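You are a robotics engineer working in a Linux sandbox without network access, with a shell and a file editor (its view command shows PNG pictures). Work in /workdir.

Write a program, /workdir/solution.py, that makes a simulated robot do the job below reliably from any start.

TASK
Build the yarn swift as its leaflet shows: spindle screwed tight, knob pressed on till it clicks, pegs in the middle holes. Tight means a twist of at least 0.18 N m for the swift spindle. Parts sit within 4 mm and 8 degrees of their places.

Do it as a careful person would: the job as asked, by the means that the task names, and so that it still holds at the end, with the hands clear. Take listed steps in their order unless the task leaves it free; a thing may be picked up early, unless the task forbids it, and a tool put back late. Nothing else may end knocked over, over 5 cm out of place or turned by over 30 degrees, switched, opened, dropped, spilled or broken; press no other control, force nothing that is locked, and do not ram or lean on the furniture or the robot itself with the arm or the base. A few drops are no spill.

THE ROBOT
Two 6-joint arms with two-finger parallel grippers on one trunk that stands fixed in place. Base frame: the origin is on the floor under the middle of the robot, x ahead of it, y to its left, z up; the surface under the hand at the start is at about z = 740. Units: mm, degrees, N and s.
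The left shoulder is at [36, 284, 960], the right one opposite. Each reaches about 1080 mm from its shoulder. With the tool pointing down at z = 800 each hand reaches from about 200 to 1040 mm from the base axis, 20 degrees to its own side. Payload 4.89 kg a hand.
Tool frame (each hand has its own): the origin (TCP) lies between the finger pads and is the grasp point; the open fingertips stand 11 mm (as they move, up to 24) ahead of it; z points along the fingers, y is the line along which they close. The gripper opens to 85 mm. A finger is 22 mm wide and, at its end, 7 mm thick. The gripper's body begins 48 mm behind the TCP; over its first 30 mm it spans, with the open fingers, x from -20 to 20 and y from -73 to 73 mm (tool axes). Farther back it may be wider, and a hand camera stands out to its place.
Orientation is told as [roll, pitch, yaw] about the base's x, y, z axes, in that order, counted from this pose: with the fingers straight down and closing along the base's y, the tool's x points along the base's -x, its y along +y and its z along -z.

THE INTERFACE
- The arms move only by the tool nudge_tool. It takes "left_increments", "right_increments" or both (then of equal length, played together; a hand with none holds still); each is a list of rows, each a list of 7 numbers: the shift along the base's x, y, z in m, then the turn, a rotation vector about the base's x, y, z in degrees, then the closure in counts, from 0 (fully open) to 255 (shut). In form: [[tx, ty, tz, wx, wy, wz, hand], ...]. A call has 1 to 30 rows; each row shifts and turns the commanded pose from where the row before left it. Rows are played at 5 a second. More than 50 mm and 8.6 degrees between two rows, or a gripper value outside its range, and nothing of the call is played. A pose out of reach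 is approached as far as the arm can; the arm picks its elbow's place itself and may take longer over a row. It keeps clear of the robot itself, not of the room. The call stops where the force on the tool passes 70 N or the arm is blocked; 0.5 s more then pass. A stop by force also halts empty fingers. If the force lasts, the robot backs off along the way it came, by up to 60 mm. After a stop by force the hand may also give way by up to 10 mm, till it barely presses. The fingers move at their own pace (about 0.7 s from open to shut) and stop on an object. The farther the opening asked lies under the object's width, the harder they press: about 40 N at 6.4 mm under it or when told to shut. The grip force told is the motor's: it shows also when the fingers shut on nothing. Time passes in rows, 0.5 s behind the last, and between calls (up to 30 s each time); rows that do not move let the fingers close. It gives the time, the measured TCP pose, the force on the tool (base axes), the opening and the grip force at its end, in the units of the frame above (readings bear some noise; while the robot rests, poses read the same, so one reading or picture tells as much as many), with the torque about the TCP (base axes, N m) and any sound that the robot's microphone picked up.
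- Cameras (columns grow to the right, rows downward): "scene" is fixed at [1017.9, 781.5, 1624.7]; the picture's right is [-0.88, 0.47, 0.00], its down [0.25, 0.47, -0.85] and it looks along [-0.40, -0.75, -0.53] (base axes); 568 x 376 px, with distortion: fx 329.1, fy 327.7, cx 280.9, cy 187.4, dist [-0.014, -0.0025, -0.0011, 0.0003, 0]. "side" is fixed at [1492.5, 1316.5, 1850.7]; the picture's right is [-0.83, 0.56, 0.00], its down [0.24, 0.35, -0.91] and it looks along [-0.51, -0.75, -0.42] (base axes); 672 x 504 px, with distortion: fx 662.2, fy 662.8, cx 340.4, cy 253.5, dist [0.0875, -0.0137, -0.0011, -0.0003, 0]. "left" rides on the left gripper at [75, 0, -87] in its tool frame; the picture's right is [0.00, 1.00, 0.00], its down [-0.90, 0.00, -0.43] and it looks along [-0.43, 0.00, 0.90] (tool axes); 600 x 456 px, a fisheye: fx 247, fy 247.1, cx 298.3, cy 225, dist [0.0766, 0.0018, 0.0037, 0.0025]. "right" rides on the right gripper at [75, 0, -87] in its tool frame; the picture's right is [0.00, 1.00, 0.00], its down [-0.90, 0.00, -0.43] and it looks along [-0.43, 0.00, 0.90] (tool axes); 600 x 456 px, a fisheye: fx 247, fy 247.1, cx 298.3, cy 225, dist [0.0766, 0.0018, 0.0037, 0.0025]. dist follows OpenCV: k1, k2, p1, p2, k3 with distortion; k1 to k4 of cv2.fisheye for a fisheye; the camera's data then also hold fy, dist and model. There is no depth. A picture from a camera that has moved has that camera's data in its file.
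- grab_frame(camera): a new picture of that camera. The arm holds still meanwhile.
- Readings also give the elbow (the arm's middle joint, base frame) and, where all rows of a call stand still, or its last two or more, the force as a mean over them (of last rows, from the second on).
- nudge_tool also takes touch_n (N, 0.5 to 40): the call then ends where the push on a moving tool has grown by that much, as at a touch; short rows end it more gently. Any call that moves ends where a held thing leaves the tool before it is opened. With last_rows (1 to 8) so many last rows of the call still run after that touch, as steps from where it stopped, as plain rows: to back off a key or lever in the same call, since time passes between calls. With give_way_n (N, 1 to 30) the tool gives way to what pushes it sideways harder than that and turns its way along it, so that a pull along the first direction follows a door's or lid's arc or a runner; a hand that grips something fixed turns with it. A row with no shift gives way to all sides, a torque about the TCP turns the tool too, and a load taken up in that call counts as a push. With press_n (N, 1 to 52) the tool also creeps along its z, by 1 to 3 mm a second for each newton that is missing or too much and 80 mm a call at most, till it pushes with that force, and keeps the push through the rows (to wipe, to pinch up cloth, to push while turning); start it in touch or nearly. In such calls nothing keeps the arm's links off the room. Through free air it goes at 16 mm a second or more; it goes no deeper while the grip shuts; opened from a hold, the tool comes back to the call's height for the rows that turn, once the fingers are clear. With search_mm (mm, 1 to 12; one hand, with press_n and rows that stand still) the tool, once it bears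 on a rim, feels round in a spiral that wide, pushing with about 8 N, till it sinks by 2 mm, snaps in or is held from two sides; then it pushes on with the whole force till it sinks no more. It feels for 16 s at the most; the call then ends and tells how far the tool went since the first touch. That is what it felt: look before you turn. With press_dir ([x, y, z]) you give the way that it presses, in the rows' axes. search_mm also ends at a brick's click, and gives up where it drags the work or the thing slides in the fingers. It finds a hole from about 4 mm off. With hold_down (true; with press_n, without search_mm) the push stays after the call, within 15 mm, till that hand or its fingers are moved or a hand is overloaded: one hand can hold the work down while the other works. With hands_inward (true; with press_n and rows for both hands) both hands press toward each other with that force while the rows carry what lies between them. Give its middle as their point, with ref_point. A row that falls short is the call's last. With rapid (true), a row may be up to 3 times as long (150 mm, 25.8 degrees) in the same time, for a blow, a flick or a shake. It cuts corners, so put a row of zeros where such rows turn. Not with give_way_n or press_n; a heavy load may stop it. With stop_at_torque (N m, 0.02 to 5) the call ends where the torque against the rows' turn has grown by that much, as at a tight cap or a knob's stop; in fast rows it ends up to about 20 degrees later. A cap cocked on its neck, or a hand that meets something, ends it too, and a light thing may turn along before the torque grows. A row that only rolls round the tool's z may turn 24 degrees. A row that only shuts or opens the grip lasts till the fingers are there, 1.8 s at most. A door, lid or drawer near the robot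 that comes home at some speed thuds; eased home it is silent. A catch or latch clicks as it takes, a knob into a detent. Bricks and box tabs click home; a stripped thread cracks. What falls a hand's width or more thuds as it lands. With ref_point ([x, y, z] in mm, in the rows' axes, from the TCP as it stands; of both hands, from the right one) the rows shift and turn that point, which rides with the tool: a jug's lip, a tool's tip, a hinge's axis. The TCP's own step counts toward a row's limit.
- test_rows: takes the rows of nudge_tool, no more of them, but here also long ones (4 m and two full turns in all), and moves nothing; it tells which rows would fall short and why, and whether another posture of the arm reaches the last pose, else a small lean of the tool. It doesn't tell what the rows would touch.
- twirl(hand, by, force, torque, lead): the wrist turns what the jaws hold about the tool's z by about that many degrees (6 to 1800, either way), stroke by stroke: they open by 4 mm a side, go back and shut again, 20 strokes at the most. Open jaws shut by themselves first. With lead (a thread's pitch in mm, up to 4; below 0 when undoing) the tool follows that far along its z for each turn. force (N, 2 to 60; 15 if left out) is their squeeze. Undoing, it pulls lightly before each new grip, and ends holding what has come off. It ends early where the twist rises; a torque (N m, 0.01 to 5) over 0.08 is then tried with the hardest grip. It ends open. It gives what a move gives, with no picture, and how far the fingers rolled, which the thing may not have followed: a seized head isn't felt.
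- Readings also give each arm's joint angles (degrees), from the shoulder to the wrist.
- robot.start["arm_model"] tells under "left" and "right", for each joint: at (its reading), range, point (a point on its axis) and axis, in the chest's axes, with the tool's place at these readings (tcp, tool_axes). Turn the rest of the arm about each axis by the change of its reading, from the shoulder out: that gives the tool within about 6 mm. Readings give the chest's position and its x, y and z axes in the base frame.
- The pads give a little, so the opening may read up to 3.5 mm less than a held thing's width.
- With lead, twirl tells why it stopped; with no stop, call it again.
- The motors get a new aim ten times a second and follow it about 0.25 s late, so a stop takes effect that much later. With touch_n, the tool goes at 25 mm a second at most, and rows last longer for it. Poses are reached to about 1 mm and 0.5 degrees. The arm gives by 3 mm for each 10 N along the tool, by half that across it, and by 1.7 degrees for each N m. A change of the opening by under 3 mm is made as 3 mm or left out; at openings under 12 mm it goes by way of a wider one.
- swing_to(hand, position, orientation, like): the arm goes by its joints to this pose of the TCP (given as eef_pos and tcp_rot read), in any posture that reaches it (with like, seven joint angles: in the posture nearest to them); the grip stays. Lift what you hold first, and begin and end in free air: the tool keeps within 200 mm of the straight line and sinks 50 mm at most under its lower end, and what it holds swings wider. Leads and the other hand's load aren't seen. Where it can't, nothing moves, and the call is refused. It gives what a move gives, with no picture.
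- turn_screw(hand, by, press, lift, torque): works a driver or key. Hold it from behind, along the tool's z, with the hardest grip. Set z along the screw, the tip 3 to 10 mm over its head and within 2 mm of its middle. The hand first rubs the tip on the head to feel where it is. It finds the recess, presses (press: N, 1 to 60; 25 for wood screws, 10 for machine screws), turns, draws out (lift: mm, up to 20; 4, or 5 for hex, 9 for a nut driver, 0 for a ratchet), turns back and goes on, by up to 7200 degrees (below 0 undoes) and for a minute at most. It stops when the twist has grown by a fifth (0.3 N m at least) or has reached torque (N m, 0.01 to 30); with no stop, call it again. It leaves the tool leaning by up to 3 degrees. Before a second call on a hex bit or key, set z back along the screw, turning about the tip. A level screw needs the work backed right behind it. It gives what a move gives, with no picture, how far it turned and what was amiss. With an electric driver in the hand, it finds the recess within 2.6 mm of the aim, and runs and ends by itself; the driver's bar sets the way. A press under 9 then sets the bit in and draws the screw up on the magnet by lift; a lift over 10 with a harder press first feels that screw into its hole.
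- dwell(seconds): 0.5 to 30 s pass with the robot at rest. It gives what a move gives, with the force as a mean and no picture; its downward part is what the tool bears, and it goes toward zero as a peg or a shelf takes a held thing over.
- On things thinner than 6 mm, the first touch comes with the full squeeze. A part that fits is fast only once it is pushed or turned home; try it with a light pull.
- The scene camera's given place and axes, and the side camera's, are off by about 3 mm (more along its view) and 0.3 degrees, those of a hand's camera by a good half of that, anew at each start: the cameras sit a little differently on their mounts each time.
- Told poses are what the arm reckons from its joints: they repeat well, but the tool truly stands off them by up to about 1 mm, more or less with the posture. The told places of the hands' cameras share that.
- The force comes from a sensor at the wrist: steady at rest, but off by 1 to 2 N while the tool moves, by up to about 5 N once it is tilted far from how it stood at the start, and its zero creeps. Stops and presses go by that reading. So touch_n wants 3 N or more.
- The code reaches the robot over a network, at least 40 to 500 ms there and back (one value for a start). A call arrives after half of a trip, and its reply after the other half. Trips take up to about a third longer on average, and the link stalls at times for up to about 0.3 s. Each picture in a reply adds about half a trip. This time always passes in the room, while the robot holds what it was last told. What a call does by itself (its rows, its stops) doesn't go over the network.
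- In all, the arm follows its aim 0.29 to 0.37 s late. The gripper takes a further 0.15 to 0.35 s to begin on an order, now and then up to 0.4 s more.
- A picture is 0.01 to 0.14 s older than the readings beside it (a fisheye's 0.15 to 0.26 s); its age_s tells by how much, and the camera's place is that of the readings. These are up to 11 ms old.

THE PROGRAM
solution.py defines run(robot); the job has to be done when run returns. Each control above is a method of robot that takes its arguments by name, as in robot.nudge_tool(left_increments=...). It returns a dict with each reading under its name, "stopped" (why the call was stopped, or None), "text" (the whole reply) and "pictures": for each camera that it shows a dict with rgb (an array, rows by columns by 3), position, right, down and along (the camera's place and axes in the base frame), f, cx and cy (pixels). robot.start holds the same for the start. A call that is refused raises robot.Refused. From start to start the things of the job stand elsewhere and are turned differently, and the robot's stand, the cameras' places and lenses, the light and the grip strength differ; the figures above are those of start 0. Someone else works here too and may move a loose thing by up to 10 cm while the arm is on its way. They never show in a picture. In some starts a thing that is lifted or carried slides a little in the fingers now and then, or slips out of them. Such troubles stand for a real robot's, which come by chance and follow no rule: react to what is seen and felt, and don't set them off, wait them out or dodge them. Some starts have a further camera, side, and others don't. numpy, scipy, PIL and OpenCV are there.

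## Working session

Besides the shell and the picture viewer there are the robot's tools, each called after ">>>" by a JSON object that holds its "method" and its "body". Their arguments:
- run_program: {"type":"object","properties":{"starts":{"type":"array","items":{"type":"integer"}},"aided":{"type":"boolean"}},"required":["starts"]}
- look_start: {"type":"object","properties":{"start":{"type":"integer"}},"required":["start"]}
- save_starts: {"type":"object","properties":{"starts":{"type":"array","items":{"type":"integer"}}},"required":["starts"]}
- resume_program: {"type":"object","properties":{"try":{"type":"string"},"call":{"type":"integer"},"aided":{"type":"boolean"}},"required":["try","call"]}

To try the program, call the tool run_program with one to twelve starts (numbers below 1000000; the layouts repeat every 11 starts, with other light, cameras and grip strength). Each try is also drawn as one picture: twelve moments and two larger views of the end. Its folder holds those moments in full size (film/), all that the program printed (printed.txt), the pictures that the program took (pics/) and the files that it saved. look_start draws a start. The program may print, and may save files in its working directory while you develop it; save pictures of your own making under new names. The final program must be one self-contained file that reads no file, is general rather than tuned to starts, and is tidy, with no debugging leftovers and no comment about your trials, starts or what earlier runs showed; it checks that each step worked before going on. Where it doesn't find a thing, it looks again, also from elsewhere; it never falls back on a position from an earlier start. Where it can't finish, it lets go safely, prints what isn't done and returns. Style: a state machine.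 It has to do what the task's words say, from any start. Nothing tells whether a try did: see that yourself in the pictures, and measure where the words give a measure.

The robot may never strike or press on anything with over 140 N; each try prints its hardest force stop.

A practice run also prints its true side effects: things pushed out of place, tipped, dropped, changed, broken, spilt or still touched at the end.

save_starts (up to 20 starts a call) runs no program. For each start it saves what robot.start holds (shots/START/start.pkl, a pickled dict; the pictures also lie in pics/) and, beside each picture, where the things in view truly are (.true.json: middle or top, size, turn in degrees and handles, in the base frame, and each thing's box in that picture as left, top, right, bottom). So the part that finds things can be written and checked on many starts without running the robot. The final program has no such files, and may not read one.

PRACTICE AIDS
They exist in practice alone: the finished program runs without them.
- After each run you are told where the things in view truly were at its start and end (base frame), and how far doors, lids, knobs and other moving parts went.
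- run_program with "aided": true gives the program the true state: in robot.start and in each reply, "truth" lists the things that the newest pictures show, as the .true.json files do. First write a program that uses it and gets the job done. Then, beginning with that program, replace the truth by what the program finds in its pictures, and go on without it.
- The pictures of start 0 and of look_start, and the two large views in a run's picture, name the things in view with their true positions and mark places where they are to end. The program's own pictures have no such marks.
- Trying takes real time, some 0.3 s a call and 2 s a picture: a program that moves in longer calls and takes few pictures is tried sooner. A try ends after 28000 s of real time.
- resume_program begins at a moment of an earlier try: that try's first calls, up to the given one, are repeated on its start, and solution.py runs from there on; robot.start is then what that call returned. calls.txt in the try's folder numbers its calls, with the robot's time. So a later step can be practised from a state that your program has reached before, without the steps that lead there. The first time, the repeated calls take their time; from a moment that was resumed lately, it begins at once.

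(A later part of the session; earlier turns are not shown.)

```bash
cd /workdir && sed -n 22,62p src/p2.py; cat dev/dbg.py; cat dev/build.py; cat dev/dry.py; cat dev/rv.py; cat /tmp/o1.py; cat dev/f.sh; cat dev/sm.py; cat dev/ed.py
```

```text
                     borderMode=cv2.BORDER_REPLICATE)


def colour_shares(rgb):
    """For each colour, how likely each pixel is to show it. The table in the picture serves as the white balance."""
    logs = np.log(cv2.GaussianBlur(rgb, (0, 0), 0.6) + 8)
    tone = np.dstack([logs[..., 0] - logs[..., 1], logs[..., 2] - logs[..., 1], logs[..., 1]])
    pixels, table = tone[::3, ::3].reshape(-1, 3), np.r_[TABLE_HUE, 4.9]
    for radius in (0.14, 0.1, 0.07, 0.07):
        near = pixels[norm(pixels[:, :2] - table[:2]) < radius]
        if len(near) > 200:
            table = np.median(near, 0)
    odds = {name: np.exp(-0.5 * (((tone - table - middle) / spread) ** 2).sum(2)).astype(np.float32)
            for name, (middle, spread) in COLOURS.items()}
    total = sum(odds.values()) + 0.002
    return {name: value / total for name, value in odds.items()}


class View:
    """A picture of the hand's fisheye camera. The mount corrects its told place; the blinds are the gripper's parts."""

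    def __init__(self, picture, mount, blinds):
        axes = np.array([picture['right'], picture['down'], picture['along']], float).T
        self.told = Pose(picture['position'], Rotation.from_matrix(axes).as_matrix())
        self.camera = self.told @ mount
        self.focal, self.centre = vec(picture['f'], picture['fy']), vec(picture['cx'], picture['cy'])
        self.bend = np.r_[picture['dist'][3::-1], 1.0]
        rgb = cv2.GaussianBlur(np.asarray(picture['rgb'], np.float32), (0, 0), 0.6)
        self.contrast, self.shares = rgb @ OPPONENT, colour_shares(rgb)
        rows, columns = np.indices(rgb.shape[:2])
        usable = (norm((np.dstack([columns, rows]) - self.centre) / self.focal) < 1.18).astype(np.uint8)
        for X in blinds:
            cv2.fillConvexPoly(usable, cv2.convexHull(np.rint(self.project(X)).astype(np.int32)), 0)
        self.usable = cv2.erode(usable, np.ones((5, 5))) > 0
        self.usable[:3] = self.usable[-3:] = self.usable[:, :3] = self.usable[:, -3:] = False

    def project(self, X):
        d = self.camera.into(X)
        off_axis = np.maximum(norm(d[..., :2]), 1e-9)
        angle = np.arctan2(off_axis, d[..., 2])
        return self.centre + self.focal * d[..., :2] * (angle * np.polyval(self.bend, angle ** 2) / off_axis)[..., None]
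# ---- development wrapper
import pickle, time, traceback
np.set_printoptions(precision=1, suppress=True, linewidth=200)
_L = open('log.txt', 'w')
_snaps = []
_DROPS, _SEED = {}, 0
#CONFIG
def log(*a):
    print(*a, file=_L, flush=True)
class _Proxy:
    def __init__(s, r):
        s.rng, s.dropped, s.entered, s.decided = np.random.default_rng(_SEED + int(abs(r.start['left_eef_pos'][0]) * 10)), [], 0, -1
        s.r, s.start, s.Refused, s.n, s.truth, s.last, s.job, s.state = r, r.start, r.Refused, 0, [], r.start, None, ''
    def nudge_tool(s, **k):
        s.n += 1
        rows = k.get('left_increments', [])
        if s.state == 'carry' and len(rows) >= 7 and s.job.move.step and s.job.held is not None and rows[0][6] == 255 and s.decided != s.entered:
            s.decided = s.entered
            name = s.job.part.kind.name
            if s.rng.random() < _DROPS.get(name, 0) and s.dropped.count(name) < (2 if name in ('peg', 'roller') else 1):
                s.dropped.append(name)
                cut = int(s.rng.integers(3, len(rows) - 2)); c = 255 * (1 - (s.last['left_finger_gap'] + 12) / OPEN)
                s.r.nudge_tool(left_increments=rows[:cut] + [r[:6] + [c] for r in rows[cut:cut + 3]]); s.n += 1
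                o = s.last = dict(s.r.nudge_tool(left_increments=[[0] * 6 + [255]] * 2)); o['stopped'] = 'TEST DROP'
                log(f"      TESTDROP #{s.n} {name} row {cut}/{len(rows)} at {(Pose(o['left_eef_pos'], s.job.hand.aim.R) @ s.job.held).p}")
                return o
        o = s.last = s.r.nudge_tool(**k)
        opts = {a: b for a, b in k.items() if 'increments' not in a and a != 'press_dir'}
        extra = [l for l in o['text'].split('\n') if not l.startswith(('left_', 'right_', 'chest', 't:', 'left joints', 'right joints'))]
        tr = {x['name']: x['yaw'] for x in o.get('truth') or []}
        if s.state == 'screw' and 'swift spindle' in tr and 'upper swift foot' in tr: extra.append(f"rel {wrap(tr['swift spindle'] - tr['upper swift foot'])} foot {tr['upper swift foot']}")
        if opts or o['stopped'] or any('heard' in l for l in extra):
            log(f"      #{s.n} {o['t']} {opts} p {vec(*o['left_eef_pos'])} F {o['left_force']} M {o['left_moment']} gap {o['left_finger_gap']} | {' / '.join(e[:110] for e in extra)}")
        return o
    def grab_frame(s, **k):
        s.n += 1
        o = s.r.grab_frame(**k)
        s.truth = o.get('truth') or s.truth
        pic = o['pictures']['left']
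        _snaps.append(dict(n=s.n, state=s.state, t=s.last['t'], pic={a: b for a, b in pic.items() if a != 'rgb'}, reply={a: b for a, b in s.last.items() if a.startswith('left')}, truth=s.truth, job=_state(s.job)))
        cv2.imwrite(f'v{s.n:04d}.png', np.asarray(pic['rgb'])[:, :, ::-1]) if _KEEP else None
        return o
_KEEP = False
def _state(j):
    d = lambda ts: [(t.kind.name, t.pose.p, t.pose.R) for t in ts]
    P = lambda p: p and (p.p, p.R)
    sc = j.scene
    return dict(loose=d(sc.loose), built=d(sc.built), fixtures=d(sc.fixtures), site=P(sc.site), mount=P(j.hand.mount), held=P(j.held), clutter=sc.clutter.astype(np.float32),
                part=sc.things.index(j.part) if j.part in sc.things else None, twists=list(j.twists), screwed=j.screwed, presses=j.presses)
_KEY = {'lower foot': 'lower', 'upper foot': 'upper', 'lower arm': 'arm', 'upper arm': 'arm', 'peg block': 'block', 'peg': 'swift peg'}
def _err(t, truth):
    c = [x for x in truth if _KEY.get(t.kind.name, t.kind.name) in x['name']]
    if not c or t.kind is LEAFLET: return ''
    mid = t.pose.out((t.shape.skin.max(0) + t.shape.skin.min(0)) / 2)
    x = min(c, key=lambda x: norm(vec(*x['centre']) - mid) + (0 if t.kind.round else abs(wrap(t.pose.yaw - x['yaw'], 180))))
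    return f"err {mid - x['centre']}" + (f" yaw {wrap(t.pose.yaw - x['yaw'], 180):.1f}" if not t.kind.round else '') + f" ttilt {x.get('tilt')}"
_refit = Scene.refit
def _refit2(self, views, thing, *a):
    before = thing.pose
    e = _refit(self, views, thing, *a)
    if thing is _J.part or not e.good and len(views) > 1 or a:
        log(f"      refit {thing.kind.name} {thing.pose.p} d {thing.pose.p - before.p} w {turn_of(thing.pose.R @ before.R.T)} shown {e.shown:.1f} col {e.colour:.2f} bare {e.bare:.2f} edges {e.edges:.2f} votes {e.votes} {'' if e.good else 'BAD'} {_err(thing, _J.robot.truth)}")
    return e
Scene.refit = _refit2
_locate = Scene.locate_swift
def _locate2(self, views):
    before = [t.pose for t in self.built]
    ok = _locate(self, views)
    for i in {0, min(4, len(before) - 1) if len(before) > 4 else 0}:
        t = self.built[i]; e = Evidence(views, t, self.things)
        log(f"      swift {t.kind.name} {t.pose.p} yaw {t.pose.yaw:.1f} d {t.pose.p - before[i].p} w {turn_of(t.pose.R @ before[i].R.T)} edges {e.edges:.2f} {'' if ok else 'BAD'} {_err(t, _J.robot.truth)}")
    return ok
Scene.locate_swift = _locate2
_detect = Scene.detect
def _detect2(self, views):
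    missing = _detect(self, views)
    log('      detect: missing', [k.name for k in missing], 'clutter', len(self.clutter), [(t.kind.name, t.pose.p.round().tolist(), round(tilt(t.pose.R[:, 2]))) for t in self.fixtures + self.loose])
    return missing
Scene.detect = _detect2
def _wrap(name):
    f = getattr(Job, name)
    def g(self):
        r = self.robot; r.state = name; r.entered += 1
        log(f"#{r.n} t={r.last['t']} {name} {self.part.kind.name if self.part else ''}")
        try:
            nxt = f(self)
        except Setback as e:
            log(f'   SETBACK #{r.n} in {name}: {e}'); raise
        finally:
            pickle.dump(_snaps, open('snaps.pkl', 'wb'))
        if name == 'plan' and self.move:
            m = self.move
            log(f"      {'FIT' if m.step else 'SHIFT'} {m.grip.source.p} -> {m.target.p} width {m.grip.width:.0f} spare {m.grip.spare} lean {tilt(-m.grip.pose.R[:, 2]):.0f} roll {Posture(m.grip.pose).roll:.0f}")
        if name == 'calibrate':
            log('      mount', np.round(self.hand.mount.p, 2).tolist(), np.round(turn_of(self.hand.mount.R), 2).tolist())
        if name == 'lower' and self.held:
            log('      high', (self.hand.pose @ self.held).p - self.move.target.p)
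        if name == 'pick' and self.held:
            log('      gap', self.hand.gap, 'held', self.held.p)
        return nxt
    g.__name__ = name
    setattr(Job, name, g)
for _n in 'park survey look_closer calibrate choose examine plan drag pick carry align lower release count_in screw press_knob inspect square recover leave'.split():
    _wrap(_n)
def run(robot):
    global _J
    p = _Proxy(robot); _J = p.job = Job(p)
    try:
        _J.run()
    except Exception:
        log(traceback.format_exc()); raise
    log('END', p.last['t'], p.n)
import sys,os
s=''.join(open(f'/workdir/src/p{i}.py').read() for i in range(1,6))
open('/workdir/dev/full.py','w').write(s)
for extra in sys.argv[1:]: s+='\n\n'+open(f'/workdir/dev/{extra}.py').read().replace('#CONFIG',os.environ.get('CONFIG',''))
open('/workdir/solution.py','w').write(s)
import sys,pickle,time,os,copy
sys.path.insert(0,'/workdir/dev')
exec(open('/workdir/dev/full.py').read())
np.set_printoptions(precision=1,suppress=True,linewidth=200)
KINDS={k.name:k for k in set(STEPS)|{BLOCK,LEAFLET}}
def load(f,mount=Pose()):
    pic,o=pickle.load(open(f,'rb'))
    t=Pose(o['left_eef_pos'],Rotation.from_euler('xyz',o['left_tcp_rot'],degrees=True).as_matrix()@DOWN); g=o['left_finger_gap']
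    v=View(pic,mount,[t.out(X) for X in blinds(g)]); v.rgb=pic['rgb']; return v
def scene_of(n):
    f=f'/tmp/scene{n}.pkl'
    if not os.path.exists(f):
        sc=Scene(); t0=time.process_time(); miss=sc.detect([load(f'/workdir/runs/017_start{n}/v{k}.pkl') for k in range(6)]); print('detect',n,[k.name for k in miss],time.process_time()-t0)
        pickle.dump(([(t.kind.name,t.pose.p,t.pose.R) for t in sc.loose],[(t.kind.name,t.pose.p,t.pose.R) for t in sc.fixtures],sc.clutter,sc.inland),open(f,'wb'))
    return pickle.load(open(f,'rb'))
class Fake:
    class Refused(Exception): pass
    def __init__(s):
        s.start={'left_eef_pos':[613,185,1084],'left_tcp_rot':[0,0,0],'left_finger_gap':85.3,'right_eef_pos':[684,-338,985],'right_tcp_rot':[0,0,0],'right_finger_gap':85.3,'text':'','stopped':None,'left_moment':[0,0,0]}
        s.last=dict(s.start); s.t=0; s.job=None; s.state=''; s.turned=0; s.worst=99; s.pics=0
    def nudge_tool(s,left_increments=None,right_increments=None,**o):
        name='left' if left_increments else 'right'; rows=left_increments or right_increments
        r=dict(s.last); p=vec(*r[name+'_eef_pos']); R=Rotation.from_euler('xyz',r[name+'_tcp_rot'],degrees=True).as_matrix()@DOWN
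        r['stopped']=None; r['text']=''; job=s.job
        for row in rows:
            d,w=vec(*row[:3])*1000,vec(*row[3:6])
            if norm(d)>50 or (norm(w)>8.6 and not (norm(w)<=24 and norm(np.cross(unit(w),R[:,2]))<.02 and norm(d)<1)): print('   !!!! REFUSED',s.state,d,w); raise s.Refused('row')
            q0=Posture(Pose(p,R)).roll
            p=p+d; R=turn(w)@R; s.t+=max(.2,norm(d)/25 if 'touch_n' in o else 0)
            if name=='left':
                q=Posture(Pose(p,R))
                if q.spare<0 or abs(q.roll-q0)>30: print('   !!!! reach',s.state,p,q.spare,q.roll,q0)
                if s.state=='screw' and 'press_n' in o: s.turned-=w[2]
                if job.scene.things and s.state not in('screw','press_knob','drag','square'):
                    sp=job.scene.space(job.part) if s.state in ('pick','carry','align','lower','release') else job.scene.space()
                    g=r['left_finger_gap']; c=min(sp.clearance(pads(g,fingertip(g)),Pose(p,R)),sp.clearance(gripper_body(g,fingertip(g)),Pose(p,R)))
                    if c<0 and not (s.state in('lower','release') and job.part.kind in(SPINDLE,WASHER)): print('   !!!! hit',s.state,p,round(c,1))
        s.t+=.9
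        r[name+'_eef_pos']=list(p); r[name+'_tcp_rot']=list(Rotation.from_matrix(R@DOWN).as_euler('xyz',degrees=True))
        gap=85.3*(1-rows[-1][6]/255)
        if rows[-1][6]==255 and s.state in('pick','carry','align','lower','release','screw','square') and (s.last[name+'_finger_gap']>5): gap={'screw':SPINDLE,'square':ROLLER}[s.state].width if s.state in('screw','square') else job.move.grip.width
        r[name+'_finger_gap']=gap
        if s.state=='drag' and 'touch_n' in o: r['stopped']='touch'
        if s.state=='drag' and 'press_n' in o:
            sh=sum(vec(*row[:3]) for row in rows)*1000*.8; b=job.part
            if norm(sh)>1:
                ends=sorted([b.pose.out([k*126,0,0]) for k in(-1,1)],key=lambda e:norm(e-SHOULDER)); far=b.pose.p+(ends[1]-b.pose.p)*.35
                new=ends[0]+sh; u=unit(far-new); b.pose=Pose(new+126*u,about_z(heading(u))@b.kind.rests[0])
        if s.state=='press_knob' and o.get('press_n',0)>30: r['text']='heard: snap'
        r['left_moment']=[0,0,max(0,(s.turned-1870)*.028) if s.state=='screw' else 0]
        if o.get('stop_at_torque',1)<.5 and s.turned>1870: s.turned=1875; r['stopped']='torque'; r['left_moment']=[0,0,.14]
        s.last=r; return r
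class Good:
    def __init__(s,*a): s.good=True; s.edges=1; s.shown=1; s.bare=0; s.votes=1; s.colour=1
class V:
    def __init__(s,p): s.camera=s.told=p
def dry(n,verbose=True):
    data=scene_of(n); G=globals(); saved={k:G[k] for k in('fit','Evidence')}
    G['fit']=lambda *a,**k:None; G['Evidence']=Good
    robot=Fake(); job=robot.job=Job(robot)
    def detect(views):
        sc=job.scene
        if sc.inland is None:
            sc.loose,sc.fixtures=[[Thing(KINDS[k],Pose(p,R)) for k,p,R in d] for d in data[:2]]; sc.clutter,sc.inland=data[2:]
        if job.part is not None and job.part not in sc.things: sc.loose.append(job.part)
        return []
    job.scene.detect=detect
    def look(): robot.t+=1.5; robot.pics+=1; return V(job.hand.pose)
    job.hand.look=look
    state=job.park; t0=time.process_time(); moves=0
    while state:
        robot.state=state.__name__; c0=time.process_time()
        try: state=state()
        except Setback as e:
            print('   SETBACK',robot.state,e); job.efforts+=5; state=job.recover if job.efforts<PATIENCE+3 else None
        dt=time.process_time()-c0; robot.t+=dt
        if robot.state=='choose' and not job.scene.built and verbose and job.scene.site: print(' site',job.scene.site.p[:2],round(job.scene.site.yaw),f'{dt:.1f}s')
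        if robot.state=='plan':
            moves+=1; m=job.move
            if not m: print('  drag' if job.pull else '  neighbour',job.part and job.part.kind.name,job.part and job.part.pose.p[:2],job.pull and job.pull[1])
            elif verbose or not m.step:
                g=m.grip; there=m.target@g.source.inv()@g.pose
                print(f"  {'fit  ' if m.step else 'shift'} {job.part.kind.name:10s}",g.source.p[:2],'->',m.target.p[:2],'spare',g.spare,'lean',round(tilt(-g.pose.R[:,2])),'roll',round(Posture(g.pose).roll),round(Posture(there).roll),'reach',round(Posture(g.pose).spare),round(Posture(there).spare),'room',round(job.scene.space(job.part).access(g.pose,g.width,g.spare,35),1),f'{dt:.1f}s')
    job.report(); print('start',n,'moves',moves,'time',round(robot.t),'pics',robot.pics,'cpu',round(time.process_time()-t0))
    G.update(saved); return job
if __name__=='__main__':
    for n in map(int,sys.argv[1:]): dry(n,len(sys.argv)<4)
import sys,pickle,time,os,glob
sys.path.insert(0,'/workdir/dev'); import mont
exec(open('/workdir/dev/full.py').read())
np.set_printoptions(precision=1,suppress=True,linewidth=200)
KINDS={k.name:k for k in set(STEPS)|{BLOCK,LEAFLET}}
_C={}
def snaps(run):
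    if run not in _C: _C[run]={s['n']:s for s in pickle.load(open(f'/workdir/runs/{run}/snaps.pkl','rb'))}
    return _C[run]
def view_of(run,n,mount=None):
    s=snaps(run)[n]; pic=dict(s['pic'])
    f=sorted(glob.glob(f'/workdir/runs/{run}/pics/*_left.png'),key=lambda f:int(os.path.basename(f).split('_')[0]))[1+list(snaps(run)).index(n)]
    pic['rgb']=cv2.imread(f)[:,:,::-1].copy(); o=s['reply']; g=o['left_finger_gap']
    t=Pose(o['left_eef_pos'],Rotation.from_euler('xyz',o['left_tcp_rot'],degrees=True).as_matrix()@DOWN)
    v=View(pic,mount or Pose(*s['job']['mount']),[t.out(X) for X in blinds(g)]); v.rgb=pic['rgb']; v.tool=t; return v
def scene_at(run,n,held=True):
    s=snaps(run)[n]; j=s['job']; sc=Scene()
    sc.loose,sc.built,sc.fixtures=[[Thing(KINDS[k],Pose(p,R)) for k,p,R in j[key]] for key in('loose','built','fixtures')]
    sc.clutter=j['clutter']; sc.site=j['site'] and Pose(*j['site']); sc.part=None if j['part'] is None else sc.things[j['part']]; sc.held=j['held'] and Pose(*j['held'])
    if sc.held and held:
        o=s['reply']; sc.part.pose=Pose(o['left_eef_pos'],Rotation.from_euler('xyz',o['left_tcp_rot'],degrees=True).as_matrix()@DOWN)@sc.held
    return sc
def draw(view, things, scale=2, others=(), gain=1.3):
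    im = cv2.resize(np.clip(np.asarray(view.rgb)[:, :, ::-1] * gain, 0, 255).astype(np.uint8), None, fx=scale, fy=scale, interpolation=cv2.INTER_CUBIC)
    for t in things:
        X,g,off,st=view.edges(t,[o for o in list(things)+list(others) if o is not t],2)
        if len(X):
          for u,ok in zip(view.project(X),(np.abs(off)<1.1)&(st>.15)): cv2.circle(im, tuple(int(round(a)) for a in ((u + .5) * scale - .5) * 16), 14, (0, 255, 255) if ok else (255,0,255), -1, cv2.LINE_AA, 4)
    return im
def crop(view,things,scale=3,half=(110,70),others=(),gain=1.3):
    u=view.project(things[0].pose.p); im=draw(view,things,scale,others,gain)
    return cv2.getRectSubPix(im,(2*half[0]*scale,2*half[1]*scale),tuple(float(a) for a in u*scale))
PAL=dict(table=(60,160,60),blue=(255,0,0),red=(0,0,255),grey=(230,230,230),brass=(0,255,255),black=(40,40,40)); PAL['light wood']=(120,190,240); PAL['dark wood']=(30,60,130)
def labels(v):
    im=sum(v.shares[k][...,None]*np.array(c) for k,c in PAL.items())+(1-sum(v.shares.values()))[...,None]*np.array((255,0,255))
    im[~v.usable]*=.4
    return im.astype(np.uint8)
def ev(e): return {k:round(float(v),2) for k,v in vars(e).items()}
exec(open('/workdir/dev/rv.py').read())
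def replay(run, ns, drop_part=True):
    S=snaps(run); ns=[n for n in S if ns[0]<=n<=ns[1]]
    sc=scene_at(run,ns[0],False); vs=[view_of(run,n) for n in ns]
    sc.inland=np.zeros(Map.SIZE)
    if drop_part and sc.part in sc.loose: sc.loose.remove(sc.part)
    nb=len(sc.built); t0=time.process_time(); miss=sc.detect(vs)
    print(run,ns,[S[n]['state'] for n in ns][0],'built',nb,'->',len(sc.built),'missing',[k.name for k in miss],f'{time.process_time()-t0:.0f}s','clutter',len(sc.clutter))
    for t in sc.loose: print('   ',t.kind.name,t.pose.p,'tilt',round(tilt(t.pose.R[:,2])),'usual',round(t.as_usual,2), 'way' if sc.site and sc.in_the_way(t) else '')
    return sc,vs
if __name__=='__main__':
    sc,vs=replay('021_start8',(157,172))
    part=next(t for t in sc.loose if t.kind is UPPER_FOOT); sp=sc.space(part); t0=time.process_time()
    print(sc.plan_fitting(part,sp,0))
    m=sc.plan_shift(part,sp,0,10) or sc.plan_shift(part,sp,0,40) or sc.plan_shift(part,sp,0)
    print(m and (m.grip.pose.p,m.grip.width,m.target.p,Thing(part.kind,m.target).as_usual,(m.target@m.grip.source.inv()@m.grip.pose).R),time.process_time()-t0)
    sc,vs=replay('021_start10',(178,193))
    part=next(t for t in sc.loose if t.kind is SPINDLE); sp=sc.space(part); t0=time.process_time()
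    print(sc.plan_fitting(part,sp,0))
    m=sc.plan_shift(part,sp,0,10) or sc.plan_shift(part,sp,0,40) or sc.plan_shift(part,sp,0)
    print(m and (m.grip.pose.p,m.grip.width,m.target.p),time.process_time()-t0, sc.neighbour(part).kind.name)
f () 
{ 
    awk -v a=$2 -v b=$3 '{ if (match($0,/#[0-9]+/)) {n=substr($0,RSTART+1,RLENGTH-1)+0}; if (n>=a && n<=b) print }' runs/$1/log.txt | cut -c1-${4:-230}
}
import sys,re,glob
for d in sorted(glob.glob(f'/workdir/runs/{sys.argv[1]}_*')):
    L=open(d+'/log.txt').read().split('\n'); print('==',d.split('/')[-1],L[-2][:60]); st=''; cnt=0; seen=set()
    for i,l in enumerate(L):
        if l.startswith('#'):
            if ' align ' in l and ' align ' in st: print('  realign',l)
            st=l; cnt=0
            if re.search(r' (drag|square|look_closer) ',l) and l.split()[2] not in seen: print('  ',l); seen.add(l.split()[2]) if 'closer' in l else 0
        elif 'SETBACK' in l:
            key=l.split(' in ',1)[1]
            if key not in seen or 'to be seen' not in l: print('  ',st,'|',l.strip()[:150])
            seen.add(key)
        elif 'SHIFT' in l or 'TESTDROP' in l: print('  ',st,l.strip())
        elif 'search_mm' in l: print('   search',st,re.findall(r'first touch: (\[.*?\])',l),l.split('|')[-1].split('/')[-1][-60:])
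        elif 'Traceback' in l: print('\n'.join(L[i:]))
        elif l.strip().startswith('refit'):
            cnt+=1
            if cnt==6 and ' align ' in st: print('   multistart',st)
def sub(f,pairs):
    s=open(f).read()
    for a,b in pairs:
        if isinstance(a,tuple): i=s.index(a[0]); j=s.index(a[1],i); s=s[:i]+b+s[j:]
        else:
            assert s.count(a)==1,(f,a,s.count(a)); s=s.replace(a,b)
    open(f,'w').write(s)
```

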